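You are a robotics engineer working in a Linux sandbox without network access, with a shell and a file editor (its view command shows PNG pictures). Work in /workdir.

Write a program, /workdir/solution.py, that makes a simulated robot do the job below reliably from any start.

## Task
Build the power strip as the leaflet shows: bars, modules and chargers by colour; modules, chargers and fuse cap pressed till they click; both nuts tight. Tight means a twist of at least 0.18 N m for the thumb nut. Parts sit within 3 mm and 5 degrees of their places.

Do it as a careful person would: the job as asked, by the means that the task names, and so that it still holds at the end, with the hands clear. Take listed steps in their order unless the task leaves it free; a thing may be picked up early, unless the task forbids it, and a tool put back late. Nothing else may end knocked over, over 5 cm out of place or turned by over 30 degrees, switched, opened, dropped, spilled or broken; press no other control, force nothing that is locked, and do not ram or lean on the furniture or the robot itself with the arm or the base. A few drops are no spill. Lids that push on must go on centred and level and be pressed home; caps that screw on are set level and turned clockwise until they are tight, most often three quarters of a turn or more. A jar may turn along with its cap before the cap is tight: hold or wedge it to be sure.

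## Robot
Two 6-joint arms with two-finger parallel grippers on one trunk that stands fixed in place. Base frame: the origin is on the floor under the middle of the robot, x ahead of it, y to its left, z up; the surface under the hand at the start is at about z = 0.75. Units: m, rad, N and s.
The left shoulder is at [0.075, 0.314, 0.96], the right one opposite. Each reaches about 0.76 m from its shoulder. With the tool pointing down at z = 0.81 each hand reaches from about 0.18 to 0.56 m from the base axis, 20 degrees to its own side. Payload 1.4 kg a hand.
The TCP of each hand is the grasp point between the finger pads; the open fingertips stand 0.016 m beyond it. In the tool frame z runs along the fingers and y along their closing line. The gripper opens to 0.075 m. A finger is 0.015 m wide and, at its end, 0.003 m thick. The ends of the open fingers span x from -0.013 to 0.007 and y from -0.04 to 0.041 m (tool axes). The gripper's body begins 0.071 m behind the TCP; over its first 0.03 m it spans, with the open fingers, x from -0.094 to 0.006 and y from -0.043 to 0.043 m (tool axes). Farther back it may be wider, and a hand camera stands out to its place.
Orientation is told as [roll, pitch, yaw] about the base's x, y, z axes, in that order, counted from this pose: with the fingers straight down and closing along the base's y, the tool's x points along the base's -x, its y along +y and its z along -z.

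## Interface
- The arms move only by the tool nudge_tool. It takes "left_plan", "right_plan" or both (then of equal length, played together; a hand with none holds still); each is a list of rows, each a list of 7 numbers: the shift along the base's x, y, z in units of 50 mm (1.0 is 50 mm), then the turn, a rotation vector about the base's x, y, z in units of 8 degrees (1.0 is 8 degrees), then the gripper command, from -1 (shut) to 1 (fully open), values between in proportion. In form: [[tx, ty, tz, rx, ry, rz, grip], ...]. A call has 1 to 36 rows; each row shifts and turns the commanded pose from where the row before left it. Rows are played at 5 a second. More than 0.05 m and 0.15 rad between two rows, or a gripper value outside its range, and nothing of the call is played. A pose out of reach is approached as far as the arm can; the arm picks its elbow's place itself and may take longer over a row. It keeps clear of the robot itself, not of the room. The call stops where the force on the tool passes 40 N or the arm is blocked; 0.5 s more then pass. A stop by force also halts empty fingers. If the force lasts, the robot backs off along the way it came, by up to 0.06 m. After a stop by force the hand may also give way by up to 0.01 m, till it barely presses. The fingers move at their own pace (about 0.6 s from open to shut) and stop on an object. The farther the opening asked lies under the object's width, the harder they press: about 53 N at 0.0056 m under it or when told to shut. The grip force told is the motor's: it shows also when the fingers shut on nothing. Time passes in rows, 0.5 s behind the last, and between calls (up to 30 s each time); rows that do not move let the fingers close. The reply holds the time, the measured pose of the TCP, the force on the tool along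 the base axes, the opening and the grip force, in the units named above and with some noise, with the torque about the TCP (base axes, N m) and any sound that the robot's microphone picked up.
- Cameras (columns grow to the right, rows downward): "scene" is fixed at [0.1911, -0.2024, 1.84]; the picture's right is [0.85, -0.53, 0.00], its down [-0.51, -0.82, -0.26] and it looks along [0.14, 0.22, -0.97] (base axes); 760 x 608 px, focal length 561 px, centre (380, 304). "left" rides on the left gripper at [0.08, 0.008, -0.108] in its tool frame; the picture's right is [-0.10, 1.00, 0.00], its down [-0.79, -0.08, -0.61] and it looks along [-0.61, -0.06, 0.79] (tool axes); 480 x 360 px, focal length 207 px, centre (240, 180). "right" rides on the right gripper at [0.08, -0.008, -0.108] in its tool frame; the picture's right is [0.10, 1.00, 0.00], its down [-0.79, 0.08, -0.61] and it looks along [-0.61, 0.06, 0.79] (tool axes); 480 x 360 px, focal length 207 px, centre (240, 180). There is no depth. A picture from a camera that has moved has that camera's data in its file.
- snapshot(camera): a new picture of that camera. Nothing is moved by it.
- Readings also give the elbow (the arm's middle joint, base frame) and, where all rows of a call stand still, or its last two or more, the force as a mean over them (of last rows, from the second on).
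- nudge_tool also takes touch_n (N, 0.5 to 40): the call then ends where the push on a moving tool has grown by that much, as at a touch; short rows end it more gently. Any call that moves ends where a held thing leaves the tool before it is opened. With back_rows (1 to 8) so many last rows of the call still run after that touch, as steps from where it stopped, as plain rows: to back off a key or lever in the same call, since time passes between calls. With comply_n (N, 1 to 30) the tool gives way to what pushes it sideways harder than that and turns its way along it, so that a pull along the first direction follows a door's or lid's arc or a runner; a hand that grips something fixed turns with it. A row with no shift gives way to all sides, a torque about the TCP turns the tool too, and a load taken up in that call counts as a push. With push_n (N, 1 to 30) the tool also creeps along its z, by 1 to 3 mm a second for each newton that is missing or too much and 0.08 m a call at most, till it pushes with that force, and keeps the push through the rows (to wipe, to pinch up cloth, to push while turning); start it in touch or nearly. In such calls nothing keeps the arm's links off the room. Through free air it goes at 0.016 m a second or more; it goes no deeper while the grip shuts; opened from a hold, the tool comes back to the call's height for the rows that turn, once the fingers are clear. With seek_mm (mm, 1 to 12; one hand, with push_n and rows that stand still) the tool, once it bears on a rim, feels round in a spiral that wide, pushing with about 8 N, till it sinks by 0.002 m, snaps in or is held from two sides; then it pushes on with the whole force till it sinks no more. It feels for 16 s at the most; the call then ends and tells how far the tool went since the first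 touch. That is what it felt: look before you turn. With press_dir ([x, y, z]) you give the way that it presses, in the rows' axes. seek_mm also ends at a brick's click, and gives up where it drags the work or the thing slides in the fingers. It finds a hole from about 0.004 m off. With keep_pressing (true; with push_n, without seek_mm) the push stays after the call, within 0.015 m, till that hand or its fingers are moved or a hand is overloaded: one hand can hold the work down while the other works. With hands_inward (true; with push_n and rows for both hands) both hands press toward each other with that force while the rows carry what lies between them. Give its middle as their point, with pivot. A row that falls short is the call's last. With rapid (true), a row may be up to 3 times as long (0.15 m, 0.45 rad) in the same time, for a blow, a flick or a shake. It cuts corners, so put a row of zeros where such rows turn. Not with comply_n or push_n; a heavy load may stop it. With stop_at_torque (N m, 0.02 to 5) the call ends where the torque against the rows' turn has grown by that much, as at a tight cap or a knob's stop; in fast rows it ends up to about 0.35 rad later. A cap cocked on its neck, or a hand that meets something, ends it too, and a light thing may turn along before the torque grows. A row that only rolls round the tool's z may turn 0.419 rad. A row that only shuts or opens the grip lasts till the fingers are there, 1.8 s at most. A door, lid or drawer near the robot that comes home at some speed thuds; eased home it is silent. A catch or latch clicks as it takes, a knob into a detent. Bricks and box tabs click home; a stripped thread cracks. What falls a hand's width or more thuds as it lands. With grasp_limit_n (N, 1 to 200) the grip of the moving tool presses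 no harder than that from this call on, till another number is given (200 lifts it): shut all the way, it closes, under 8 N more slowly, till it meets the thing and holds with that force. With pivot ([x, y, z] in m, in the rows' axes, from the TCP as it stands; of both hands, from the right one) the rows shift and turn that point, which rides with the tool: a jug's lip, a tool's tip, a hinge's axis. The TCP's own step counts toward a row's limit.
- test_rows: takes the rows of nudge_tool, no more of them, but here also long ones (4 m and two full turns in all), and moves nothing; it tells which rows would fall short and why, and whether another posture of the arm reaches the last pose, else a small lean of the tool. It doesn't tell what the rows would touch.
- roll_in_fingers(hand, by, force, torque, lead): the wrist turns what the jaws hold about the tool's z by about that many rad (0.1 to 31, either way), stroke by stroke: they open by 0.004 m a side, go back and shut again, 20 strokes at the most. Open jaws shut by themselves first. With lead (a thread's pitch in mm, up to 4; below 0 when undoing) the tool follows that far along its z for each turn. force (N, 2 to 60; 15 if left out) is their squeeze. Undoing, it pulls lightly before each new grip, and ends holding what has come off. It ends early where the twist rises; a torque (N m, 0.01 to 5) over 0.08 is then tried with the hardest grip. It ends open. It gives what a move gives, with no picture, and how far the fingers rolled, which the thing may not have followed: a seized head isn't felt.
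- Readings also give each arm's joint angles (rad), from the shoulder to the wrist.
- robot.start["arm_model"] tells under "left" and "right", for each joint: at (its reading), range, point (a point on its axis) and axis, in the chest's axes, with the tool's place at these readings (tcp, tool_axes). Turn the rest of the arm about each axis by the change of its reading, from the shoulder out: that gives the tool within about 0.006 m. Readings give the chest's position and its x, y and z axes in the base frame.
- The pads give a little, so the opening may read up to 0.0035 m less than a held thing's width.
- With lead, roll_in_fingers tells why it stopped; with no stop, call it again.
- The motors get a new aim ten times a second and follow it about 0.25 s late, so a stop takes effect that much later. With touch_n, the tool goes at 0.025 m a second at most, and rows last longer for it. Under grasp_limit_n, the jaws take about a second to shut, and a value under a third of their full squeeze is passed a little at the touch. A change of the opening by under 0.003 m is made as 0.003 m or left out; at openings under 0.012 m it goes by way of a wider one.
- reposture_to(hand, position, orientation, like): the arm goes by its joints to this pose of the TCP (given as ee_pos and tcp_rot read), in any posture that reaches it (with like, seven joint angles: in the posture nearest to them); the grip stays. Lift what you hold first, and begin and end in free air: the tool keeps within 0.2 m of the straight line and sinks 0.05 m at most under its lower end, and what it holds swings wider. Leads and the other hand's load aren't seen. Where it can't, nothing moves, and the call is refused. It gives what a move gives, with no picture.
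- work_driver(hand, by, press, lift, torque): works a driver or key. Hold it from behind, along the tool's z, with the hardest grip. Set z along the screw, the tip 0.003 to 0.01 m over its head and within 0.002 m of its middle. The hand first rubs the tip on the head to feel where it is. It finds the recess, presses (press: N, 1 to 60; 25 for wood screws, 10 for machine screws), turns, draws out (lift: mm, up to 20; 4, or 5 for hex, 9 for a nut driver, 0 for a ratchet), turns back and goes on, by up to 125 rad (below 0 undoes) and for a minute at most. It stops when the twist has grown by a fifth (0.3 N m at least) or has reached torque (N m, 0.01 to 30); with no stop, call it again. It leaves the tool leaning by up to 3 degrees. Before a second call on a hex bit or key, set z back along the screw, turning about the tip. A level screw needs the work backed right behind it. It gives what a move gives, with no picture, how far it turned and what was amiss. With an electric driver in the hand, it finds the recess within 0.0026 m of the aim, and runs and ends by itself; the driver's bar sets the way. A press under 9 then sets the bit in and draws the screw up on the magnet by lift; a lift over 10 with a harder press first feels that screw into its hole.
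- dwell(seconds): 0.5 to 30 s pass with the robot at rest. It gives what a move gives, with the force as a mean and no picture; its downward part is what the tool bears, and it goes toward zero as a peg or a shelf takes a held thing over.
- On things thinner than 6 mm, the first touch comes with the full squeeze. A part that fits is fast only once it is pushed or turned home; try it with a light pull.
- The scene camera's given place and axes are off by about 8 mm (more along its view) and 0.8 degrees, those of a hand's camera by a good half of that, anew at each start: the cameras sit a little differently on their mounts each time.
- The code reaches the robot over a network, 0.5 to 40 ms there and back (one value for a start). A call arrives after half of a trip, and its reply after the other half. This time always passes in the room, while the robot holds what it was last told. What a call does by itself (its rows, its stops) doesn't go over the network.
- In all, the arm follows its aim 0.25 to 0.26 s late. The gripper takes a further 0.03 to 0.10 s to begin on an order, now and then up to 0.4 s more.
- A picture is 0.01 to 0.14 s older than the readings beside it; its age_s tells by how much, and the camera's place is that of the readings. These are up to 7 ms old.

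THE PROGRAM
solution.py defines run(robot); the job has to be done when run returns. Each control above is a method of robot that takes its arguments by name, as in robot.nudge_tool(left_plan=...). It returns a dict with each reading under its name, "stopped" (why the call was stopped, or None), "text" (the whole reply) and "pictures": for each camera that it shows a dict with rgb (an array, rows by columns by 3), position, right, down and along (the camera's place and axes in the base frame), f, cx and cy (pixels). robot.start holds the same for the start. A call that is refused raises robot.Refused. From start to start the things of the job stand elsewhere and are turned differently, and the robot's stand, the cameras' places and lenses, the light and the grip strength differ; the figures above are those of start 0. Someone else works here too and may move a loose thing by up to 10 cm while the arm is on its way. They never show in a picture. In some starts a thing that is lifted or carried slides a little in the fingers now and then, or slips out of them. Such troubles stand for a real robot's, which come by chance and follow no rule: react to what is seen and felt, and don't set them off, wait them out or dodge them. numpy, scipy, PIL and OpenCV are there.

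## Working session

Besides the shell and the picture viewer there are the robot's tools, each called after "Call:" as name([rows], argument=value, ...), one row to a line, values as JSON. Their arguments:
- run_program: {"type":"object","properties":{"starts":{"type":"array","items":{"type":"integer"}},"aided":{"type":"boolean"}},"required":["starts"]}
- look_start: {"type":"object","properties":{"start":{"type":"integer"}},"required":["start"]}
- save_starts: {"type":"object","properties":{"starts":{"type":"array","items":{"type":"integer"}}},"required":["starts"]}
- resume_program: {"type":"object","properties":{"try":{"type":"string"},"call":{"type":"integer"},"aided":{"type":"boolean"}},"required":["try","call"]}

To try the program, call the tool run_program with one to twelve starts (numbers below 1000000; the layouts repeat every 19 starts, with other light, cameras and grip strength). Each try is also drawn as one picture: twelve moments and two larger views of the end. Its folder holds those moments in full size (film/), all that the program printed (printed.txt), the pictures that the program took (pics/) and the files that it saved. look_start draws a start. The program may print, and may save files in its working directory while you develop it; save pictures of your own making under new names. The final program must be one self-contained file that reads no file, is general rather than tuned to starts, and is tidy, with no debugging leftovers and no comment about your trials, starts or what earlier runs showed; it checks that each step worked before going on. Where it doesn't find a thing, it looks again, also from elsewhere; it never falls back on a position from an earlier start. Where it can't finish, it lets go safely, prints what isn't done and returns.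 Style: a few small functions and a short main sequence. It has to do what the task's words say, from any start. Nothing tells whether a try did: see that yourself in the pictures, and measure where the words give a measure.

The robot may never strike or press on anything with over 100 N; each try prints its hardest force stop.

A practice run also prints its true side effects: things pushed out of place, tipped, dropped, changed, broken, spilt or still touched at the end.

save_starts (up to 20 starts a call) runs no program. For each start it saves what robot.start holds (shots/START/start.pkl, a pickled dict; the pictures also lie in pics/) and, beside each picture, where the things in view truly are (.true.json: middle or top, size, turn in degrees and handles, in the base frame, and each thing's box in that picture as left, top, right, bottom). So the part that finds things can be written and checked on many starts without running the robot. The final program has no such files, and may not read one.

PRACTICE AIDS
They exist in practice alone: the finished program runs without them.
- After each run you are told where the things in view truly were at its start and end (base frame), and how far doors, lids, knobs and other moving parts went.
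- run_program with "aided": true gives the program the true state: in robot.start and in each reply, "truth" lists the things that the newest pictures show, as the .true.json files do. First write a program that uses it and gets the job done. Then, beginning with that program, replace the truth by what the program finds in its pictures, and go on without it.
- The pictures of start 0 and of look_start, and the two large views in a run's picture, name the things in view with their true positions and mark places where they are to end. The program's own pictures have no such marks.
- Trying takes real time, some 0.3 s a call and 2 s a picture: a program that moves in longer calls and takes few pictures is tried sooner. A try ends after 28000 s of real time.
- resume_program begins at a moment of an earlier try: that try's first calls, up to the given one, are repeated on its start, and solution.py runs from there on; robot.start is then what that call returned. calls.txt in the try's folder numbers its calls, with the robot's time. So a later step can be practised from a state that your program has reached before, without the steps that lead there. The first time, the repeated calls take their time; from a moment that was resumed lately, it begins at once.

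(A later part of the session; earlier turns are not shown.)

Call:
run_program(starts=[19,20,21,23,24,27,28,30,33,35], aided=true)

```text
start 19: the program crashed; ended at 381 s after 263 calls; force stops 0; side effects: none; picture: runs/069_start19/film.png
truly, at the start (base frame, m): strip chassis middle [0.388, 0.122, 0.784], turned -87.0 degrees; brown bus bar middle [0.576, 0.296, 0.759], turned -89.0 degrees; green bus bar middle [0.529, 0.314, 0.761], turned -87.0 degrees; blue bus bar middle [0.463, 0.31, 0.761], turned -87.0 degrees; module deck middle [0.517, -0.082, 0.766], turned -87.0 degrees; face plate middle [0.284, 0.111, 0.764], turned -86.0 degrees; end block middle [0.284, -0.13, 0.76], turned -94.0 degrees; end block middle [0.309, -0.353, 0.76], turned -137.0 degrees; cartridge fuse middle [0.398, 0.457, 0.769], turned -87.0 degrees; fuse module middle [0.312, 0.491, 0.766], turned -101.0 degrees; lamp module middle [0.322, 0.386, 0.765], turned -96.0 degrees; white socket module middle [0.217, 0.502, 0.764], turned 0.0 degrees; red socket module middle [0.403, 0.379, 0.764], turned -71.0 degrees; blue socket module middle [0.247, 0.415, 0.764], turned 38.0 degrees; usb module middle [0.317, 0.575, 0.764], turned 4.0 degrees; thumb nut middle [0.26, -0.281, 0.758], turned 48.0 degrees
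truly, at the end (base frame, m): strip chassis middle [0.388, 0.122, 0.784], turned -87.0 degrees; brown bus bar middle [0.369, 0.121, 0.767], turned -87.0 degrees; green bus bar middle [0.388, 0.122, 0.767], turned 93.0 degrees; blue bus bar middle [0.407, 0.121, 0.767], turned 93.0 degrees; module deck middle [0.517, -0.082, 0.766], turned -87.0 degrees; face plate middle [0.284, 0.111, 0.764], turned -86.0 degrees; end block middle [0.284, -0.13, 0.76], turned -94.0 degrees; end block middle [0.309, -0.353, 0.76], turned -137.0 degrees; lamp module middle [0.322, 0.386, 0.765], turned -96.0 degrees; white socket module middle [0.217, 0.502, 0.764], turned 0.0 degrees; red socket module middle [0.403, 0.379, 0.764], turned -71.0 degrees; usb module middle [0.317, 0.575, 0.764], turned 4.0 degrees; thumb nut middle [0.26, -0.281, 0.758], turned 48.0 degrees; thumb nut middle [0.289, -0.228, 0.758], turned -80.0 degrees; fuse cap middle [0.408, 0.608, 0.762], turned -97.0 degrees; white test charger middle [0.429, -0.256, 0.761], turned 133.0 degrees
SystemError: experiment

start 20: the program crashed; ended at 746 s after 411 calls; force stops 0; side effects: none; picture: runs/069_start20/film.png
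truly, at the start (base frame, m): strip chassis middle [0.538, -0.029, 0.784], turned -87.0 degrees; brown bus bar middle [0.646, 0.162, 0.761], turned -87.0 degrees; green bus bar middle [0.679, 0.164, 0.761], turned -87.0 degrees; blue bus bar middle [0.613, 0.16, 0.761], turned -87.0 degrees; module deck middle [0.669, -0.192, 0.766], turned -91.0 degrees; face plate middle [0.398, -0.034, 0.764], turned -84.0 degrees; end block middle [0.415, -0.278, 0.76], turned 153.0 degrees; end block middle [0.659, -0.435, 0.76], turned -161.0 degrees; cartridge fuse middle [0.548, 0.307, 0.769], turned -87.0 degrees; fuse module middle [0.436, 0.306, 0.766], turned -79.0 degrees; lamp module middle [0.477, 0.236, 0.765], turned -167.0 degrees; white socket module middle [0.453, 0.374, 0.764], turned -83.0 degrees; red socket module middle [0.546, 0.254, 0.764], turned -78.0 degrees; blue socket module middle [0.385, 0.213, 0.764], turned -64.0 degrees; usb module middle [0.531, 0.388, 0.764], turned -131.0 degrees; thumb nut middle [0.573, -0.317, 0.758], turned -107.0 degrees
truly, at the end (base frame, m): strip chassis middle [0.538, -0.029, 0.784], turned -87.0 degrees; brown bus bar middle [0.518, -0.028, 0.767], turned -87.0 degrees; green bus bar middle [0.634, 0.086, 0.753], turned -95.0 degrees; blue bus bar middle [0.557, -0.027, 0.767], turned -87.0 degrees; module deck middle [0.669, -0.192, 0.766], turned -91.0 degrees; face plate middle [0.398, -0.034, 0.764], turned -84.0 degrees; end block middle [0.415, -0.278, 0.76], turned 153.0 degrees; end block middle [0.659, -0.435, 0.76], turned -161.0 degrees; cartridge fuse middle [0.548, 0.307, 0.769], turned -87.0 degrees; fuse module middle [0.436, 0.306, 0.766], turned -79.0 degrees; lamp module middle [0.477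, 0.236, 0.765], turned -167.0 degrees; white socket module middle [0.453, 0.374, 0.764], turned -83.0 degrees; red socket module middle [0.543, 0.255, 0.764], turned -82.0 degrees; blue socket module middle [0.385, 0.213, 0.764], turned -64.0 degrees; usb module middle [0.531, 0.388, 0.764], turned -131.0 degrees; thumb nut middle [0.573, -0.317, 0.758], turned -107.0 degrees
FAILED green bar
SystemError: experiment

start 21: the program crashed; ended at 842 s after 879 calls; force stops 0; side effects: none; picture: runs/069_start21/film.png
truly, at the start (base frame, m): strip chassis middle [0.388, -0.029, 0.784], turned -87.0 degrees; brown bus bar middle [0.496, 0.162, 0.761], turned -87.0 degrees; green bus bar middle [0.529, 0.164, 0.761], turned -87.0 degrees; blue bus bar middle [0.463, 0.16, 0.761], turned -87.0 degrees; module deck middle [0.541, -0.195, 0.766], turned -94.0 degrees; face plate middle [0.253, -0.08, 0.764], turned -82.0 degrees; end block middle [0.358, -0.256, 0.761], turned -93.0 degrees; end block middle [0.331, -0.453, 0.76], turned 4.0 degrees; cartridge fuse middle [0.398, 0.307, 0.769], turned -87.0 degrees; fuse module middle [0.246, 0.267, 0.766], turned -74.0 degrees; lamp module middle [0.314, 0.272, 0.765], turned -81.0 degrees; white socket module middle [0.227, 0.366, 0.764], turned 22.0 degrees; red socket module middle [0.399, 0.227, 0.764], turned -87.0 degrees; blue socket module middle [0.248, 0.178, 0.764], turned 59.0 degrees; usb module middle [0.414, 0.467, 0.764], turned 73.0 degrees; thumb nut middle [0.296, -0.369, 0.758], turned -33.0 degrees
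truly, at the end (base frame, m): strip chassis middle [0.388, -0.029, 0.784], turned -87.0 degrees; brown bus bar middle [0.369, -0.031, 0.767], turned -87.0 degrees; green bus bar middle [0.388, -0.03, 0.767], turned 93.0 degrees; blue bus bar middle [0.406, -0.029, 0.767], turned 93.0 degrees; module deck middle [0.541, -0.195, 0.766], turned -94.0 degrees; face plate middle [0.253, -0.08, 0.764], turned -82.0 degrees; end block middle [0.358, -0.256, 0.761], turned -93.0 degrees; end block middle [0.331, -0.453, 0.76], turned 4.0 degrees; fuse module middle [0.246, 0.267, 0.766], turned -74.0 degrees; lamp module middle [0.314, 0.272, 0.765], turned -81.0 degrees; white socket module middle [0.227, 0.366, 0.764], turned 22.0 degrees; red socket module middle [0.399, 0.227, 0.764], turned -87.0 degrees; blue socket module middle [0.248, 0.178, 0.764], turned 59.0 degrees; usb module middle [0.414, 0.467, 0.764], turned 73.0 degrees; thumb nut middle [0.296, -0.369, 0.758], turned -33.0 degrees; thumb nut middle [0.438, -0.291, 0.758], turned -173.0 degrees
SystemError: experiment

start 23: the program crashed; ended at 508 s after 351 calls; force stops 0; side effects: none; picture: runs/069_start23/film.png
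truly, at the start (base frame, m): strip chassis middle [0.384, 0.123, 0.784], turned -88.0 degrees; brown bus bar middle [0.496, 0.312, 0.761], turned -87.0 degrees; green bus bar middle [0.529, 0.314, 0.761], turned -87.0 degrees; blue bus bar middle [0.463, 0.31, 0.761], turned -87.0 degrees; module deck middle [0.56, -0.044, 0.766], turned -86.0 degrees; face plate middle [0.276, 0.113, 0.764], turned -84.0 degrees; end block middle [0.258, -0.125, 0.76], turned 9.0 degrees; end block middle [0.323, -0.195, 0.76], turned -4.0 degrees; fuse module middle [0.318, 0.441, 0.766], turned -169.0 degrees; lamp module middle [0.325, 0.373, 0.765], turned -92.0 degrees; white socket module middle [0.219, 0.55, 0.764], turned 151.0 degrees; red socket module middle [0.399, 0.367, 0.764], turned -81.0 degrees; blue socket module middle [0.246, 0.394, 0.764], turned -170.0 degrees; usb module middle [0.471, 0.631, 0.764], turned -97.0 degrees; thumb nut middle [0.436, -0.174, 0.758], turned -150.0 degrees; thumb nut middle [0.278, -0.32, 0.758], turned 65.0 degrees
truly, at the end (base frame, m): strip chassis middle [0.384, 0.123, 0.784], turned -88.0 degrees; brown bus bar middle [0.365, 0.121, 0.767], turned 92.0 degrees; green bus bar middle [0.383, 0.123, 0.767], turned -88.0 degrees; blue bus bar middle [0.402, 0.123, 0.767], turned -88.0 degrees; module deck middle [0.56, -0.044, 0.766], turned -86.0 degrees; face plate middle [0.276, 0.113, 0.764], turned -84.0 degrees; end block middle [0.258, -0.125, 0.76], turned 9.0 degrees; end block middle [0.323, -0.195, 0.76], turned -4.0 degrees; cartridge fuse middle [0.398, 0.457, 0.769], turned -87.0 degrees; fuse module middle [0.318, 0.441, 0.766], turned -169.0 degrees; lamp module middle [0.325, 0.373, 0.765], turned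 -92.0 degrees; white socket module middle [0.219, 0.55, 0.764], turned 151.0 degrees; red socket module middle [0.399, 0.367, 0.764], turned -81.0 degrees; blue socket module middle [0.246, 0.394, 0.764], turned -170.0 degrees; usb module middle [0.471, 0.631, 0.764], turned -97.0 degrees; thumb nut middle [0.436, -0.174, 0.758], turned -150.0 degrees
SystemError: experiment

start 24: the program crashed; ended at 483 s after 323 calls; force stops 0; side effects: none; picture: runs/069_start24/film.png
truly, at the start (base frame, m): strip chassis middle [0.538, -0.079, 0.784], turned -87.0 degrees; brown bus bar middle [0.646, 0.112, 0.761], turned -87.0 degrees; green bus bar middle [0.679, 0.114, 0.761], turned -87.0 degrees; blue bus bar middle [0.613, 0.11, 0.761], turned -87.0 degrees; module deck middle [0.673, -0.248, 0.766], turned -88.0 degrees; face plate middle [0.423, -0.085, 0.764], turned -87.0 degrees; end block middle [0.402, -0.357, 0.76], turned -92.0 degrees; end block middle [0.398, -0.433, 0.76], turned 42.0 degrees; fuse module middle [0.496, 0.29, 0.766], turned -111.0 degrees; lamp module middle [0.473, 0.183, 0.765], turned -71.0 degrees; white socket module middle [0.397, 0.284, 0.764], turned 43.0 degrees; red socket module middle [0.547, 0.161, 0.764], turned 5.0 degrees; blue socket module middle [0.397, 0.194, 0.764], turned -111.0 degrees; usb module middle [0.4, 0.362, 0.764], turned -99.0 degrees; thumb nut middle [0.663, -0.521, 0.758], turned 106.0 degrees; thumb nut middle [0.438, -0.555, 0.758], turned 76.0 degrees
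truly, at the end (base frame, m): strip chassis middle [0.538, -0.079, 0.784], turned -87.0 degrees; brown bus bar middle [0.519, -0.079, 0.767], turned -87.0 degrees; green bus bar middle [0.538, -0.078, 0.767], turned -87.0 degrees; blue bus bar middle [0.556, -0.079, 0.767], turned -87.0 degrees; module deck middle [0.673, -0.248, 0.766], turned -88.0 degrees; face plate middle [0.423, -0.085, 0.764], turned -87.0 degrees; end block middle [0.402, -0.357, 0.76], turned -92.0 degrees; end block middle [0.398, -0.433, 0.76], turned 42.0 degrees; cartridge fuse middle [0.548, 0.257, 0.769], turned -87.0 degrees; fuse module middle [0.496, 0.29, 0.766], turned -111.0 degrees; lamp module middle [0.473, 0.183, 0.765], turned -71.0 degrees; white socket module middle [0.397, 0.284, 0.764], turned 43.0 degrees; red socket module middle [0.534, 0.188, 0.764], turned 3.0 degrees; blue socket module middle [0.397, 0.194, 0.764], turned -111.0 degrees; usb module middle [0.4, 0.362, 0.764], turned -99.0 degrees; thumb nut middle [0.663, -0.521, 0.758], turned 106.0 degrees
SystemError: experiment

start 27: the program crashed; ended at 568 s after 426 calls; force stops 0; side effects: none; picture: runs/069_start27/film.png
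truly, at the start (base frame, m): strip chassis middle [0.427, -0.088, 0.784], turned -88.0 degrees; brown bus bar middle [0.546, 0.112, 0.761], turned -87.0 degrees; green bus bar middle [0.579, 0.114, 0.761], turned -87.0 degrees; blue bus bar middle [0.513, 0.11, 0.761], turned -87.0 degrees; module deck middle [0.567, -0.282, 0.766], turned -87.0 degrees; face plate middle [0.33, -0.116, 0.764], turned -87.0 degrees; end block middle [0.341, -0.373, 0.76], turned -89.0 degrees; end block middle [0.342, -0.489, 0.76], turned 102.0 degrees; fuse module middle [0.464, 0.335, 0.766], turned -10.0 degrees; lamp module middle [0.371, 0.169, 0.765], turned -89.0 degrees; white socket module middle [0.312, 0.247, 0.764], turned -11.0 degrees; red socket module middle [0.436, 0.19, 0.764], turned -90.0 degrees; blue socket module middle [0.308, 0.12, 0.764], turned -93.0 degrees; usb module middle [0.263, 0.359, 0.764], turned -96.0 degrees; thumb nut middle [0.659, -0.349, 0.758], turned -83.0 degrees; thumb nut middle [0.499, -0.553, 0.758], turned -93.0 degrees
truly, at the end (base frame, m): strip chassis middle [0.427, -0.088, 0.784], turned -88.0 degrees; brown bus bar middle [0.452, -0.13, 0.779], turned -89.0 degrees; green bus bar middle [0.428, -0.089, 0.767], turned -88.0 degrees; blue bus bar middle [0.449, -0.084, 0.777], turned -89.0 degrees; module deck middle [0.567, -0.282, 0.766], turned -87.0 degrees; face plate middle [0.33, -0.116, 0.764], turned -87.0 degrees; end block middle [0.341, -0.373, 0.76], turned -89.0 degrees; end block middle [0.342, -0.489, 0.76], turned 102.0 degrees; cartridge fuse middle [0.448, 0.257, 0.769], turned -87.0 degrees; fuse module middle [0.464, 0.335, 0.766], turned -10.0 degrees; lamp module middle [0.371, 0.169, 0.765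], turned -89.0 degrees; white socket module middle [0.312, 0.247, 0.764], turned -11.0 degrees; red socket module middle [0.436, 0.19, 0.764], turned -90.0 degrees; blue socket module middle [0.308, 0.12, 0.764], turned -93.0 degrees; usb module middle [0.263, 0.359, 0.764], turned -96.0 degrees; thumb nut middle [0.659, -0.349, 0.758], turned -83.0 degrees
FAILED blue bar
SystemError: experiment

start 28: the program crashed; ended at 449 s after 319 calls; force stops 0; side effects: none; picture: runs/069_start28/film.png
truly, at the start (base frame, m): strip chassis middle [0.476, 0.035, 0.784], turned -87.0 degrees; brown bus bar middle [0.596, 0.212, 0.761], turned -87.0 degrees; green bus bar middle [0.636, 0.21, 0.761], turned -87.0 degrees; blue bus bar middle [0.563, 0.21, 0.761], turned -87.0 degrees; module deck middle [0.624, -0.187, 0.766], turned -91.0 degrees; face plate middle [0.373, 0.015, 0.764], turned -87.0 degrees; end block middle [0.377, -0.221, 0.76], turned -59.0 degrees; end block middle [0.372, -0.405, 0.76], turned -64.0 degrees; cartridge fuse middle [0.498, 0.357, 0.769], turned -87.0 degrees; fuse module middle [0.387, 0.356, 0.766], turned -93.0 degrees; lamp module middle [0.425, 0.292, 0.765], turned -88.0 degrees; white socket module middle [0.442, 0.433, 0.764], turned 121.0 degrees; red socket module middle [0.505, 0.311, 0.765], turned 74.0 degrees; blue socket module middle [0.355, 0.273, 0.764], turned -95.0 degrees; usb module middle [0.573, 0.496, 0.764], turned 81.0 degrees; thumb nut middle [0.542, -0.282, 0.758], turned 87.0 degrees
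truly, at the end (base frame, m): strip chassis middle [0.476, 0.035, 0.784], turned -87.0 degrees; brown bus bar middle [0.457, 0.034, 0.767], turned -87.0 degrees; green bus bar middle [0.475, 0.035, 0.767], turned -87.0 degrees; blue bus bar middle [0.495, 0.036, 0.767], turned -87.0 degrees; module deck middle [0.624, -0.187, 0.766], turned -91.0 degrees; face plate middle [0.373, 0.015, 0.764], turned -87.0 degrees; end block middle [0.377, -0.221, 0.76], turned -59.0 degrees; end block middle [0.372, -0.405, 0.76], turned -64.0 degrees; cartridge fuse middle [0.498, 0.357, 0.769], turned -87.0 degrees; fuse module middle [0.387, 0.356, 0.766], turned -93.0 degrees; lamp module middle [0.425, 0.292, 0.765], turned -88.0 degrees; white socket module middle [0.442, 0.433, 0.764], turned 121.0 degrees; red socket module middle [0.505, 0.311, 0.765], turned 74.0 degrees; blue socket module middle [0.355, 0.273, 0.764], turned -95.0 degrees; usb module middle [0.573, 0.496, 0.764], turned 81.0 degrees; thumb nut middle [0.542, -0.282, 0.758], turned 87.0 degrees
SystemError: experiment

start 30: the program crashed; ended at 838 s after 842 calls; force stops 0; side effects: none; picture: runs/069_start30/film.png
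truly, at the start (base frame, m): strip chassis middle [0.488, -0.029, 0.784], turned -87.0 degrees; brown bus bar middle [0.68, 0.112, 0.759], turned -88.0 degrees; green bus bar middle [0.629, 0.165, 0.761], turned -80.0 degrees; blue bus bar middle [0.563, 0.16, 0.761], turned -87.0 degrees; module deck middle [0.616, -0.274, 0.766], turned -84.0 degrees; face plate middle [0.347, -0.028, 0.764], turned -84.0 degrees; end block middle [0.368, -0.294, 0.76], turned -134.0 degrees; end block middle [0.424, -0.548, 0.76], turned -125.0 degrees; cartridge fuse middle [0.498, 0.307, 0.769], turned -87.0 degrees; fuse module middle [0.436, 0.329, 0.766], turned -80.0 degrees; lamp module middle [0.403, 0.233, 0.765], turned -87.0 degrees; white socket module middle [0.337, 0.323, 0.764], turned -88.0 degrees; red socket module middle [0.487, 0.21, 0.764], turned -87.0 degrees; blue socket module middle [0.34, 0.212, 0.764], turned -82.0 degrees; usb module middle [0.503, 0.438, 0.764], turned -11.0 degrees; thumb nut middle [0.526, -0.317, 0.758], turned -160.0 degrees
truly, at the end (base frame, m): strip chassis middle [0.488, -0.029, 0.784], turned -87.0 degrees; brown bus bar middle [0.469, -0.031, 0.767], turned -87.0 degrees; green bus bar middle [0.488, -0.03, 0.767], turned -87.0 degrees; blue bus bar middle [0.506, -0.027, 0.767], turned -87.0 degrees; module deck middle [0.616, -0.274, 0.766], turned -84.0 degrees; face plate middle [0.347, -0.028, 0.764], turned -84.0 degrees; end block middle [0.368, -0.294, 0.76], turned -134.0 degrees; end block middle [0.424, -0.548, 0.76], turned -125.0 degrees; cartridge fuse middle [0.498, 0.307, 0.769], turned -87.0 degrees; fuse module middle [0.436, 0.329, 0.766], turned -80.0 degrees; lamp module middle [0.403, 0.233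, 0.765], turned -87.0 degrees; white socket module middle [0.337, 0.323, 0.764], turned -88.0 degrees; red socket module middle [0.487, 0.21, 0.764], turned -87.0 degrees; blue socket module middle [0.34, 0.212, 0.764], turned -82.0 degrees; usb module middle [0.503, 0.438, 0.764], turned -11.0 degrees; thumb nut middle [0.526, -0.317, 0.758], turned -160.0 degrees
SystemError: experiment

start 33: the program crashed; ended at 574 s after 351 calls; force stops 0; side effects: none; picture: runs/069_start33/film.png
truly, at the start (base frame, m): strip chassis middle [0.438, -0.079, 0.784], turned -87.0 degrees; brown bus bar middle [0.546, 0.112, 0.761], turned -87.0 degrees; green bus bar middle [0.6, 0.087, 0.76], turned -95.0 degrees; blue bus bar middle [0.513, 0.11, 0.761], turned -87.0 degrees; module deck middle [0.582, -0.284, 0.766], turned -89.0 degrees; face plate middle [0.309, -0.13, 0.764], turned -86.0 degrees; end block middle [0.333, -0.42, 0.76], turned -42.0 degrees; end block middle [0.325, -0.551, 0.76], turned 32.0 degrees; fuse module middle [0.306, 0.227, 0.766], turned -67.0 degrees; lamp module middle [0.385, 0.21, 0.765], turned -106.0 degrees; white socket module middle [0.292, 0.324, 0.764], turned 56.0 degrees; red socket module middle [0.452, 0.178, 0.764], turned 2.0 degrees; blue socket module middle [0.299, 0.116, 0.764], turned -112.0 degrees; usb module middle [0.42, 0.343, 0.764], turned -43.0 degrees; thumb nut middle [0.516, -0.558, 0.758], turned -10.0 degrees; thumb nut middle [0.426, -0.548, 0.758], turned -3.0 degrees
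truly, at the end (base frame, m): 
SystemError: experiment

start 35: the program crashed; ended at 637 s after 285 calls; force stops 0; side effects: none; picture: runs/069_start35/film.png
truly, at the start (base frame, m): strip chassis middle [0.48, 0.046, 0.784], turned -87.0 degrees; brown bus bar middle [0.596, 0.262, 0.761], turned -87.0 degrees; green bus bar middle [0.629, 0.264, 0.761], turned -87.0 degrees; blue bus bar middle [0.563, 0.26, 0.761], turned -87.0 degrees; module deck middle [0.617, -0.132, 0.766], turned -87.0 degrees; face plate middle [0.373, 0.065, 0.764], turned -87.0 degrees; end block middle [0.367, -0.322, 0.76], turned 156.0 degrees; end block middle [0.367, -0.172, 0.76], turned -96.0 degrees; cartridge fuse middle [0.498, 0.407, 0.769], turned -87.0 degrees; fuse module middle [0.4, 0.388, 0.766], turned -90.0 degrees; lamp module middle [0.43, 0.3, 0.765], turned -89.0 degrees; white socket module middle [0.323, 0.412, 0.764], turned 2.0 degrees; red socket module middle [0.498, 0.316, 0.764], turned -75.0 degrees; blue socket module middle [0.317, 0.34, 0.764], turned -87.0 degrees; usb module middle [0.405, 0.49, 0.764], turned -85.0 degrees; thumb nut middle [0.619, -0.378, 0.758], turned -70.0 degrees
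truly, at the end (base frame, m): strip chassis middle [0.48, 0.046, 0.784], turned -87.0 degrees; brown bus bar middle [0.582, 0.209, 0.753], turned -87.0 degrees; green bus bar middle [0.576, 0.18, 0.768], turned -87.0 degrees; blue bus bar middle [0.563, 0.26, 0.761], turned -87.0 degrees; module deck middle [0.617, -0.132, 0.766], turned -87.0 degrees; face plate middle [0.373, 0.065, 0.764], turned -87.0 degrees; end block middle [0.367, -0.322, 0.76], turned 156.0 degrees; end block middle [0.367, -0.172, 0.76], turned -96.0 degrees; cartridge fuse middle [0.498, 0.407, 0.769], turned -87.0 degrees; fuse module middle [0.4, 0.388, 0.766], turned -90.0 degrees; lamp module middle [0.43, 0.3, 0.765], turned -89.0 degrees; white socket module middle [0.323, 0.412, 0.764], turned 2.0 degrees; red socket module middle [0.498, 0.316, 0.764], turned -75.0 degrees; blue socket module middle [0.317, 0.34, 0.764], turned -87.0 degrees; usb module middle [0.405, 0.49, 0.764], turned -85.0 degrees; thumb nut middle [0.619, -0.378, 0.758], turned -70.0 degrees
FAILED green bar
SystemError: experiment
```

```bash
cd /workdir && for s in 19 20 21 23 24 27 28 30 33 35; do echo "== $s"; grep -E -A3 "^DROP|TROUBLE|FAILED|PLACED" runs/069_start$s/log.txt | grep -E "^DROP|TROUBLE|FAILED|PLACED|TRUE.*bar.*centre" | grep -v "dropped" | sed -E "s/'size': \[[^]]*\], //; s/'centre': //; s/ +/ /g; s/\[ /[/g; s/est \[[^]]*\] [-0-9.]+ true//; s/on chassis.*//" | uniq -c | cut -c5-130; done
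```

```text
== 19
  1 DROP brown bar 6 33 [528.4 230.7 833.3] 
  2  TRUE brown bar  {[0.575, 0.249, 0.751], 'yaw': -101.0, 'tilt': 90, 'foot_top_z': [0.75, 0.753]}
  1 PLACED brown bar True [-0.5 0. 0.9 -0.2 0.2 -0. ]
  1  TRUE brown bar  {[0.369, 0.121, 0.767], 'yaw': -87.0, 'tilt': 180, 'foot_top_z': [0.758, 0.776]}
  1 DROP green bar 6 33 [483.6 254. 818.4] 
  2  TRUE green bar  {[0.508, 0.28, 0.761], 'yaw': -106.0, 'tilt': 0, 'foot_top_z': [0.752, 0.77]}
  1 PLACED green bar True [-0.4 0.2 1. -0. -0.2 -0. ]
  1  TRUE green bar  {[0.388, 0.122, 0.767], 'yaw': 93.0, 'tilt': 0, 'foot_top_z': [0.758, 0.776]}
  1 PLACED blue bar True [-0.1 0.1 0.4 0.1 -0.3 -0.2]
  1  TRUE blue bar  {[0.407, 0.121, 0.767], 'yaw': 93.0, 'tilt': 0, 'foot_top_z': [0.758, 0.776]}
== 20
  1 DROP brown bar 5 18 [602.2 85.5 854.2] 
  2  TRUE brown bar  {[0.582, 0.118, 0.751], 'yaw': -89.0, 'tilt': 90, 'foot_top_z': [0.75, 0.753]}
  1 PLACED brown bar True [0.4 -0.8 -0.5 0. 0.1 -0. ]
  1  TRUE brown bar  {[0.518, -0.028, 0.767], 'yaw': -87.0, 'tilt': 0, 'foot_top_z': [0.758, 0.776]}
  1 DROP green bar 6 13 [596.7 36. 841.1] 
  2  TRUE green bar  {[0.634, 0.084, 0.753], 'yaw': -84.0, 'tilt': 90, 'foot_top_z': [0.752, 0.755]}
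  1 TROUBLE green bar: no hand can bring it to its place 
  1 DROP blue bar 6 12 [585.3 33.8 817. ] 
  2  TRUE blue bar  {[0.598, 0.096, 0.759], 'yaw': -87.0, 'tilt': 0, 'foot_top_z': [0.75, 0.768]}
  1 PLACED blue bar True [0.1 -0. 0.1 1. -0.2 0.1]
  1  TRUE blue bar  {[0.557, -0.027, 0.767], 'yaw': -87.0, 'tilt': 0, 'foot_top_z': [0.758, 0.776]}
  2 TROUBLE green bar: the fingers did not close on it 
  6 TROUBLE green bar: no hand can bring it to its place 
  1 FAILED green bar
== 21
  1 DROP brown bar 6 15 [438.7 51.6 824.8] 
  2  TRUE brown bar  {[0.481, 0.108, 0.753], 'yaw': -87.0, 'tilt': 90, 'foot_top_z': [0.752, 0.755]}
  1 TROUBLE brown bar: no hand can bring it to its place 
  1 DROP green bar 3 15 [491.3 98.4 815.4] 
  2  TRUE green bar  {[0.514, 0.15, 0.761], 'yaw': -87.0, 'tilt': 0, 'foot_top_z': [0.752, 0.77]}
  1 PLACED green bar True [-1.2 -0.2 0.8 -0.3 -0.2 0.1]
  1  TRUE green bar  {[0.388, -0.03, 0.767], 'yaw': 93.0, 'tilt': 0, 'foot_top_z': [0.758, 0.776]}
  1 DROP blue bar 5 14 [451.9 66.1 807.9] 
  2  TRUE blue bar  {[0.461, 0.123, 0.769], 'yaw': -87.0, 'tilt': 0, 'foot_top_z': [0.76, 0.778]}
  1 PLACED blue bar True [0.8 -0.1 1.1 0.8 -0.3 -0. ]
  1  TRUE blue bar  {[0.406, -0.029, 0.767], 'yaw': 93.0, 'tilt': 0, 'foot_top_z': [0.758, 0.776]}
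  1 TROUBLE brown bar: it does not go in 
  1 TROUBLE brown bar: it is not where it was 
  1 TROUBLE brown bar: it does not go in 
  1 PLACED brown bar True [1.3 3.7 5.1 0.7 -3.9 -3. ]
  1  TRUE brown bar  {[0.372, -0.039, 0.777], 'yaw': -90.0, 'tilt': 4, 'foot_top_z': [0.758, 0.797]}
  1 TROUBLE brown bar: it does not sit in its place 
  1 PLACED brown bar True [-1.9 -0.5 -0.5 -0.3 -0.1 0. ]
  1  TRUE brown bar  {[0.369, -0.031, 0.767], 'yaw': -87.0, 'tilt': 0, 'foot_top_z': [0.758, 0.776]}
== 23
  1 DROP brown bar 7 16 [437.2 189. 822.7] 
  2  TRUE brown bar  {[0.457, 0.241, 0.761], 'yaw': -88.0, 'tilt': 0, 'foot_top_z': [0.752, 0.77]}
  1 PLACED brown bar True [0.6 0.3 0.4 0.4 0. 0. ]
  1  TRUE brown bar  {[0.365, 0.121, 0.767], 'yaw': 92.0, 'tilt': 0, 'foot_top_z': [0.758, 0.776]}
  1 DROP green bar 9 16 [435.3 164.3 819.4] 
  2  TRUE green bar  {[0.44, 0.203, 0.751], 'yaw': -88.0, 'tilt': 90, 'foot_top_z': [0.75, 0.753]}
  1 TROUBLE green bar: the fingers did not close on it 
  1 PLACED blue bar True [1.9 -0.1 0.2 0.2 -0.3 -0. ]
  1  TRUE blue bar  {[0.402, 0.123, 0.767], 'yaw': -88.0, 'tilt': 0, 'foot_top_z': [0.758, 0.776]}
  3 TROUBLE green bar: the fingers did not close on it 
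  1 PLACED green bar True [-1.3 -0. 0.4 -0.2 0. 0.1]
  1  TRUE green bar  {[0.383, 0.123, 0.767], 'yaw': -88.0, 'tilt': 180, 'foot_top_z': [0.758, 0.776]}
== 24
  1 DROP brown bar 8 19 [589.4 0.5 843.6] 
  2  TRUE brown bar  {[0.59, 0.04, 0.751], 'yaw': -86.0, 'tilt': 90, 'foot_top_z': [0.75, 0.753]}
  1 PLACED brown bar True [0.7 -0.6 -1.4 1.1 0.1 0.1]
  1 TROUBLE green bar: the arm was stopped 
  1 PLACED green bar True [0.7 0.1 1.8 1.4 -0.1 -0.1]
  1  TRUE green bar  {[0.538, -0.078, 0.767], 'yaw': -87.0, 'tilt': 0, 'foot_top_z': [0.758, 0.776]}
  1 DROP blue bar 6 11 [575.4 -40. 818.3] 
  2  TRUE blue bar  {[0.593, 0.037, 0.759], 'yaw': -86.0, 'tilt': 0, 'foot_top_z': [0.75, 0.768]}
  1 PLACED blue bar True [3.5 0.1 0.5 1.9 -0.2 0. ]
  1  TRUE blue bar  {[0.556, -0.079, 0.767], 'yaw': -87.0, 'tilt': 0, 'foot_top_z': [0.758, 0.776]}
== 27
  1 DROP brown bar 5 15 [495. 16.9 822.1] 
  2  TRUE brown bar  {[0.519, 0.063, 0.769], 'yaw': -87.0, 'tilt': 0, 'foot_top_z': [0.76, 0.778]}
  1 TROUBLE brown bar: no hand can bring it to its place 
  1 PLACED green bar True [1.3 0.2 0.6 -0.1 -0.1 0.1]
  1  TRUE green bar  {[0.428, -0.089, 0.767], 'yaw': -88.0, 'tilt': 0, 'foot_top_z': [0.758, 0.776]}
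  1 TROUBLE blue bar: it is not where it was 
  1 TROUBLE blue bar: it was not found 
  3 TROUBLE blue bar: the fingers did not close on it 
  1 TROUBLE blue bar: it does not go in 
  1 TROUBLE blue bar: the fingers did not close on it 
  1 TROUBLE blue bar: it is not where it was 
  1 FAILED blue bar
== 28
  1 DROP brown bar 5 13 [528. 106.4 824.4] 
  2  TRUE brown bar  {[0.581, 0.168, 0.753], 'yaw': -88.0, 'tilt': 90, 'foot_top_z': [0.752, 0.755]}
  1 TROUBLE brown bar: no hand can bring it to its place 
  1 DROP green bar 9 14 [506.4 56.1 820.9] 
  2  TRUE green bar  {[0.548, 0.098, 0.759], 'yaw': -87.0, 'tilt': 0, 'foot_top_z': [0.75, 0.768]}
  1 PLACED green bar True [-0.4 -0.2 -0.2 0.8 -0.2 -0.1]
  1  TRUE green bar  {[0.475, 0.035, 0.767], 'yaw': -87.0, 'tilt': 0, 'foot_top_z': [0.758, 0.776]}
  1 DROP blue bar 5 12 [529.6 99.5 815.2] 
  2  TRUE blue bar  {[0.549, 0.16, 0.759], 'yaw': -87.0, 'tilt': 0, 'foot_top_z': [0.75, 0.768]}
  1 PLACED blue bar True [-1.2 0.5 0.3 0.1 -0. -0. ]
  1  TRUE blue bar  {[0.495, 0.036, 0.767], 'yaw': -87.0, 'tilt': 0, 'foot_top_z': [0.758, 0.776]}
  1 PLACED brown bar True [1.6 0.2 -0.5 -0.5 -0.2 -0.2]
  1  TRUE brown bar  {[0.457, 0.034, 0.767], 'yaw': -87.0, 'tilt': 0, 'foot_top_z': [0.758, 0.776]}
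== 30
  1 DROP brown bar 8 11 [468.9 -25.8 819.7] 
  2  TRUE brown bar  {[0.511, -0.006, 0.778], 'yaw': -88.0, 'tilt': 4, 'foot_top_z': [0.758, 0.797]}
  2 TROUBLE brown bar: it does not go in 
  1 PLACED brown bar True [1. 0. 0.4 0. -0.3 -0.1]
  1  TRUE brown bar  {[0.469, -0.031, 0.767], 'yaw': -87.0, 'tilt': 0, 'foot_top_z': [0.758, 0.776]}
  1 DROP green bar 3 13 [586.1 88.2 812. ] 
  2  TRUE green bar  {[0.616, 0.161, 0.765], 'yaw': -80.0, 'tilt': 2, 'foot_top_z': [0.75, 0.781]}
  1 PLACED green bar True [0.3 0.3 0.8 0.8 -0.2 -0.1]
  1  TRUE green bar  {[0.488, -0.03, 0.767], 'yaw': -87.0, 'tilt': 0, 'foot_top_z': [0.758, 0.776]}
  1 DROP blue bar 5 12 [542.2 47.2 812.8] 
  2  TRUE blue bar  {[0.533, 0.108, 0.751], 'yaw': -86.0, 'tilt': 90, 'foot_top_z': [0.75, 0.753]}
  2 TROUBLE blue bar: no hand can bring it to its place 
  1 TROUBLE blue bar: the fingers did not close on it 
  1 PLACED blue bar True [-0.5 -0.3 0.3 0. 0.4 0.2]
  1  TRUE blue bar  {[0.506, -0.027, 0.767], 'yaw': -87.0, 'tilt': 180, 'foot_top_z': [0.758, 0.776]}
== 33
  1 DROP brown bar 9 14 [446.3 -45.3 864. ] 
  2  TRUE brown bar  {[0.484, -0.003, 0.759], 'yaw': -87.0, 'tilt': 0, 'foot_top_z': [0.75, 0.768]}
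  1 PLACED brown bar True [-0.2 -0.3 -0. -0.2 0.1 -0.2]
  1  TRUE brown bar  {[0.419, -0.08, 0.767], 'yaw': -87.0, 'tilt': 0, 'foot_top_z': [0.758, 0.776]}
  1 DROP green bar 9 13 [454.1 -57.4 817.1] 
  2  TRUE green bar  {[0.488, -0.021, 0.751], 'yaw': -89.0, 'tilt': 90, 'foot_top_z': [0.75, 0.753]}
  1 TROUBLE green bar: no hand can bring it to its place 
  1 DROP blue bar 3 12 [499.1 42.7 820.4] 
  2  TRUE blue bar  {[0.491, 0.101, 0.754], 'yaw': -85.0, 'tilt': 90, 'foot_top_z': [0.753, 0.756]}
  1 PLACED blue bar True [0.5 0.3 -1.1 0.3 0.3 0. ]
  1  TRUE blue bar  {[0.457, -0.079, 0.767], 'yaw': -87.0, 'tilt': 180, 'foot_top_z': [0.758, 0.776]}
  1 TROUBLE green bar: no hand can bring it to its place 
  1 PLACED green bar True [0.2 -0. 1.1 -0.3 -0. 0.1]
== 35
  1 DROP brown bar 5 14 [539.9 144.9 824.6] 
  2  TRUE brown bar  {[0.582, 0.209, 0.753], 'yaw': -87.0, 'tilt': 90, 'foot_top_z': [0.752, 0.755]}
  1 TROUBLE brown bar: no hand can bring it to its place 
  1 DROP green bar 6 14 [553.4 124.8 838.3] 
  2  TRUE green bar  {[0.576, 0.18, 0.768], 'yaw': -87.0, 'tilt': 51, 'foot_top_z': [0.755, 0.782]}
  5 TROUBLE green bar: it was not found 
  1 FAILED green bar
```

```bash
cd /workdir; ./st 069_start24 'install green bar' 32 | cut -c1-190; echo; ./st 069_start30 '^DROP brown' 75 '^see|shot|miss|route|KEEP|guess|discover' | cut -c1-150
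```

```text
===== install green bar
way green bar 29.5163 [(0, 4274, 3)] 4 2
#144 246.6 r 18 at [259.6 -478. 953.8] lag [-1.6 0.3 0.7] F [0.8 -0.5 0.9] w 17.5
#145 250.4 l 16 at [654.1 181.6 810.3] lag [3.3 -0.1 -1. ] F [-3.3 0.1 0.3] w 28.0
#147 251.7 l 3 at [661.7 182.7 795.8] lag [3.7 1.6 -1.6] F [-1.2 -1.2 0. ] w 17.0
#148 252.9 l 2 at [663.4 182.1 795.9] lag [0.9 -0.6 -2.4] F [-5.1 0.3 0.2] w 17.0
#150 254.4 l 4 at [676.8 182.4 775. ] lag [0.4 1.3 -2.5] F [-2.6 0.3 0.9] w 17.0
#151 255.5 l 3 at [676.1 181.9 773.2] lag [-9.2 0.5 -21.4] F [-2. 0.4 3.2] w 16.8
 TRUE green bar est [682.8 109.5 761.3] 92.6 true None
#153 257.1 l 2 {G: 6} at [674.7 181.8 770.9] lag [-6.6 1. -19.7] F [-2.9 1. 3.6] w 6.7 felt [-10. 3.9 -5.7 0.3 2.9 0.6]
#154 259.5 l 5 at [675.6 181.8 771.9] lag [6.2 0.3 -4.5] F [0.3 0.6 3.7] w 5.7 felt [-22.6 5. -21.3 1.1 6.8 1.8]
#155 261.0 l 5 at [675.2 181.2 772.5] lag [5.9 -0.3 5.2] F [-1.2 0.2 1.2] w 6.0 felt [-11.1 1.7 -13.6 -0.8 3.6 0.8]
#156 262.9 l 7 at [674.7 180.8 774.3] lag [7.7 -0.9 11.9] F [0.8 -0.4 -0.5] w 6.0 felt [-5.5 0.4 -8.4 -0.7 1.8 0.6]
#157 265.3 l 9 at [674.6 180.5 780.8] lag [7.9 -1.4 10.9] F [-1.1 -0.2 -0.1] w 6.0 felt [-7.5 0.9 -10.1 -0.6 2.5 0.6]
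#158 267.6 l 9 at [674.2 179.7 785.6] lag [8.1 -1.6 11.9] F [3.3 0.4 -1.8] w 5.5
#159 269.9 l 9 at [672.2 179.1 788.5] lag [9. -2.3 14.6] F [0.9 0. -1.3] w 5.3
#161 272.2 l 10 at [675.8 177.4 802.1] lag [-0. 0.2 -0.1] F [-0.6 0.1 0. ] w 0.0 stopped in row 10 (left hand): the held thing left the tool
TROUBLE green bar: the arm was stopped 
#162 274.2 l 2 {G: 200} at [676.5 177.2 803.4] lag [-0.7 0.7 -1.3] F [-0.1 0.1 -0.1] w 15.0
#163 275.9 l 5 at [655.1 177.4 842.7] lag [-0.1 -0.8 3.3] F [-4. -0.5 -0.6] w 15.0
#164 279.8 l 17 at [262.6 479. 953.6] lag [-4.2 -0.4 -1.6] F [0.1 0.6 -0.3] w 15.0
#165 284.4 r 20 at [470.5 -107.2 914.8] lag [-0. 0.3 0.5] F [-1.9 -0.8 -0.4] w 75.0
#167 288.9 r 19 at [264.1 -480.7 951.3] lag [-3.4 1.7 0.6] F [1.8 -0.8 1. ] w 75.0
#168 294.6 l 26 at [541.3 197.7 935.6] lag [1.7 1.8 2.9] F [0.5 -0.3 -0.2] w 75.0
#170 297.7 l 12 at [462. 104.8 915.6] lag [-1.2 0.3 0.5] F [2.4 -0.9 0.5] w 75.0
#172 300.1 l 9 at [410. 272.6 934.9] lag [-2.9 1.9 -0.9] F [2.2 -0.2 -0. ] w 75.0
discover green bar [0.46, 0.2, 0.16, 0.15, 0.15]
discover green bar [0.64, 0.25, 0.22, 0.22, 0.22]
discover green bar [0.69, 0.27, 0.22, 0.22, 0.18]
guess green bar [684.3 107.6 780.8] [0.2 -0.4 0.9] 0.0754
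guess green bar [684.3 107.6 780.8] [0.2 -0.4 0.9] 0.5073
guess green bar [684.3 107.6 780.8] [0.2 -0.4 0.9] 0.4964

DROP brown bar 8 11 [468.9 -25.8 819.7] on chassis [-3.2 -18.3 69.8] 0.0
 TRUE brown bar est [468.9 -25.8 819.7] 93.1 true {[0.511, -0.006, 0.778], 'yaw': -88.0, 'tilt': 4}
 TRUE brown bar est [468.9 -25.8 819.7] 93.1 true {[0.511, -0.006, 0.778], 'yaw': -88.0, 'tilt': 4}
TROUBLE brown bar: dropped 
#64 132.5 l 2 {G: 200} at [467.9 -19.8 833.3] lag [-0.9 -1.9 1.2] F [0.4 -0.2 -0.3] w 15.0
#65 134.1 l 5 at [466.2 -18.1 875.2] lag [1.2 -1.7 7.6] F [0. -0.1 -1.7] w 15.0
#66 139.3 l 23 at [259.5 477.3 951.3] lag [-2.3 1.1 2.3] F [0.7 0.8 0.8] w 15.0
#67 144.3 r 22 at [457.1 -86.7 949.6] lag [0.6 -1. -0.9] F [-2.6 -1.5 -1. ] w 75.0
#69 147.7 r 14 at [325.2 -106.1 925.9] lag [-0.6 1.3 2.9] F [1.6 0.5 0.5] w 75.0
#71 152.5 r 21 at [258.5 -477.8 951.3] lag [0.5 -2. 0.4] F [0.6 0.8 -1.1] w 75.0
#72 157.5 l 22 at [450.5 81.8 946.3] lag [2.6 -1.1 0.2] F [-1.7 0.7 -0.5] w 74.8
#74 160.6 l 12 at [329.1 71.6 916.7] lag [-1.1 0.1 1.7] F [1.6 -0.8 -0.1] w 74.8
way brown bar 10.7874 [(1, 10661, 3)] 4 2
#76 172.8 l 22 at [261.8 480.9 949.9] lag [-1.6 0. 1.9] F [0.8 1.2 1.1] w 74.8
#77 177.8 r 22 at [524.8 -6.3 819.4] lag [-0.3 -3. -1.7] F [-3.5 -1.9 -0.3] w 28.4
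#79 179.4 r 4 at [507. -12.1 797.2] lag [2.3 1. 4. ] F [-3.2 -2.2 0. ] w 17.2
#80 180.4 r 2 at [509.4 -10.2 801.5] lag [0. -0.1 -3. ] F [-1.6 -1.5 -1. ] w 17.2
#82 182.0 r 4 at [508.9 -11.7 776.6] lag [0.9 -0.5 -3.8] F [0.8 0.6 0. ] w 17.2
 TRUE brown bar est [510.2 -7.7 763.1] 92.6 true {[0.511, -0.006, 0.778], 'yaw': -88.0, 'tilt': 4}
#84 184.4 r 2 {G: 15} at [509. -10.5 775.1] lag [1. -1.6 -2.2] F [0. 0.1 1.1] w 2.8
#85 185.4 r 2 {G: 200} at [508.8 -10.5 775. ] lag [1. -1.3 -2.1] F [-0.9 -0.2 1.1] w 2.2
#86 187.3 r 7 at [508.3 -10.5 804. ] lag [3.3 -0. 5.6] F [3.5 1.2 -0.9] w 2.2
 TRUE brown bar est [507. -8.4 792.3] 92.9 true {[0.508, -0.007, 0.805], 'yaw': -87.0, 'tilt': 4}
in hand [-0.8 1.1 -3.7 0.5 0.1 -0.3] 0.0022
#88 191.1 r 15 at [471.3 -34.6 820.2] lag [-0.3 1.4 -1.3] F [-0.4 -0.1 -0.2] w 2.2
#89 195.3 l 18 at [469.9 190.6 889.4] lag [1.7 1.1 1.1] F [-2.5 0.6 -0.2] w 19.8
#94 197.4 r 3 at [470.9 -33.5 800.5] lag [-1.6 0.3 -0.1] F [-4.1 -1.2 -1.1] w 2.2
 off 60.1 [0.1 1.3 33.4 -0.2 -0.2 -0.1] [0. 0.] False [-4.1 -1.2 -1.1]
#97 198.9 r 3 at [469.2 -33.2 792.5] lag [-1.2 1. -1.1] F [-0.6 -0.3 -0.6] w 2.2
 off 34.3 [-0.5 -0.5 25.6 -0.2 -0. 0.1] [0. 0.] False [-0.6 -0.3 -0.6]
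#100 200.4 r 3 at [470.2 -33.6 789.7] lag [0.1 0.9 0.1] F [-0.6 -0.4 -0.4] w 2.2
 off 27.2 [0. 0.6 22.7 0. 0.1 0.1] [0. 0.] False [-0.6 -0.4 -0.4]
#103 201.9 r 3 at [470.4 -33.6 787.8] lag [-0.3 0.9 -1.1] F [-1. -0.7 -1.1] w 2.2
 off 23.4 [-0. 0.8 20.6 0.2 -0.1 -0. ] [0. 0.] False [-1. -0.7 -1.1]
#106 203.4 r 3 at [470. -33.7 786.1] lag [-0.2 1.2 -2. ] F [-1.2 -0.6 -1. ] w 2.2
 off 20.4 [-0. 0.3 18.7 0.2 0.1 -0.3] [0. 0.] False [-1.2 -0.6 -1. ]
#109 204.8 r 3 at [470. -33.5 783.4] lag [0. 1.3 -0.7] F [1. -0.9 -1. ] w 2.2
 off 18.9 [-0.2 0.2 16. 0.2 0.1 0.2] [0. 0.] False [1. -0.9 -1. ]
#112 206.3 r 3 at [469. -34.3 781. ] lag [1. 1.4 -1. ] F [-0.6 -1.1 0.7] w 2.2
 off 16.3 [0.5 -0.8 13.6 0. 0.1 0.1] [0. 0.] False [-0.6 -1.1 0.7]
#115 207.7 r 3 at [469.1 -33.9 778.1] lag [1.1 1.3 -0.2] F [-4.9 -4.1 0.8] w 2.2
 off 14.2 [0.1 -0.6 10.6 0.1 -0.3 -0.3] [0. 0.] False [-4.9 -4.1 0.8]
#118 209.2 r 3 at [470. -34.1 776.4] lag [-0.4 1.6 -1.4] F [0.5 -0.8 -0.4] w 2.2
 off 12.0 [0.4 0.2 8.9 0.4 -0.3 0.1] [0. 0.] False [0.5 -0.8 -0.4]
#121 210.7 r 3 at [469.5 -34. 775.6] lag [1. 2. -2.4] F [-0.8 -0.6 0.1] w 2.2
 off 9.2 [0.3 -0.3 8.1 0.1 -0.3 0.1] [0. 0.] False [-0.8 -0.6 0.1]
#124 212.1 r 3 at [469.6 -34. 775.3] lag [0.4 1.2 -6.4] F [-0.2 0.3 3. ] w 2.2 felt [-6.8 -6.2 -4.2 -1.9 1.3 -0. ]
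 off 8.7 [0.3 -0.2 7.8 0.2 -0.2 0.1] [0. 0.] False [-0.2 0.3 3. ]
#127 213.6 r 3 at [470.1 -33.2 782. ] lag [2.4 1.1 6.1] F [5.1 0.8 -1.5] w 2.2
 off 8.6 [-0.5 0.3 14.5 -0. -0.4 0.1] [-0. 0.] True [5.1 0.8 -1.5]
#130 215.0 r 3 at [469. -34. 776.2] lag [0.6 1.6 3.8] F [-1.4 -0.4 -0.1] w 2.2
 off 15.1 [0.2 -0.8 8.7 0.1 -0.6 0. ] [-0. 0.] False [-1.4 -0.4 -0.1]
#133 216.5 r 3 at [469.4 -33.6 775.5] lag [1.7 1.8 -1.7] F [0.4 -1.3 0.9] w 2.2
 off 9.9 [-0.2 -0.4 8.1 0.2 -0.2 0.1] [-0. 0.] False [0.4 -1.3 0.9]
#136 218.0 r 3 at [469.7 -33.7 775.5] lag [1.6 1.9 -3. ] F [-1.1 -0.7 1.2] w 2.2
 off 8.5 [-0.1 -0.1 8. -0. -0.4 -0. ] [-0. 0.] False [-1.1 -0.7 1.2]
#139 219.5 r 3 at [469.5 -33.6 775.4] lag [-0. 0.5 -7. ] F [0.2 0.1 3.7] w 2.2 felt [-7.8 -6.6 -6.1 -2.2 1.6 -0.2]
 off 9.1 [-0.2 -0.3 7.9 0.1 -0.3 0.1] [-0. 0.] False [0.2 0.1 3.7]
#142 221.0 r 3 at [469.8 -33.6 780.3] lag [2. 2.6 7.9] F [0. -0.7 -1.4] w 2.2
 off 8.8 [-0.1 -0. 12.8 -0. -0.4 0. ] [0.1 -0.5] True [0. -0.7 -1.4]
#145 222.5 r 3 at [468.5 -34. 775.9] lag [1.1 1.7 2.2] F [1.2 0.7 -1.5] w 2.2
 off 13.3 [0.2 -1.3 8.5 0.2 -0.2 0.1] [0.1 -0.5] False [1.2 0.7 -1.5]
#148 224.0 r 3 at [468.5 -34.1 775.2] lag [2.3 2.6 -2.3] F [0. -0.8 -0.5] w 2.2
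 off 9.0 [0.3 -1.3 7.8 0.2 -0.1 -0. ] [0.1 -0.5] False [0. -0.8 -0.5]
#151 225.4 r 3 at [468.6 -33.8 775.2] lag [1.7 2.1 -6.4] F [-0.7 -0.4 2.5] w 2.2 felt [-6.9 -6.2 -2.5 -1.6 1.2 -0.1]
 off 8.6 [0. -1.2 7.8 0.1 -0.1 0.1] [0.1 -0.5] False [-0.7 -0.4 2.5]
#154 226.9 r 3 at [469.6 -33.8 782.6] lag [3.6 2.4 4.3] F [-0.6 -0.8 -0.8] w 2.2
 off 8.5 [0. -0.1 15.2 -0.2 -0.4 0. ] [0.9 0.6] True [-0.6 -0.8 -0.8]
#157 228.4 r 3 at [469.3 -34. 778.9] lag [1.4 0.6 -1.5] F [0.1 -0.9 -0.8] w 2.2
 off 15.3 [0.3 -0.5 11.6 0. -0.2 0.1] [0.9 0.6] False [0.1 -0.9 -0.8]
#160 229.9 r 3 at [469.9 -33.8 778.2] lag [3. 1.2 -2.3] F [-1.4 -2.1 -0.6] w 2.2
 off 12.2 [0.1 0.1 10.9 -0.1 -0.1 0.1] [0.9 0.6] False [-1.4 -2.1 -0.6]
#163 231.3 r 3 at [469.2 -33.9 775.4] lag [2.3 -0.5 -4.9] F [-1.1 -0.6 3.7] w 2.2 felt [-9.9 -5.4 -8.1 -1.8 1.8 0. ]
 off 11.4 [0.1 -0.6 8. -0.2 -0.1 0. ] [0.9 0.6] False [-1.1 -0.6 3.7]
#166 232.8 r 3 at [470.1 -34.1 776.2] lag [3.3 1.2 -4.2] F [2.3 0.9 0.8] w 2.2
```

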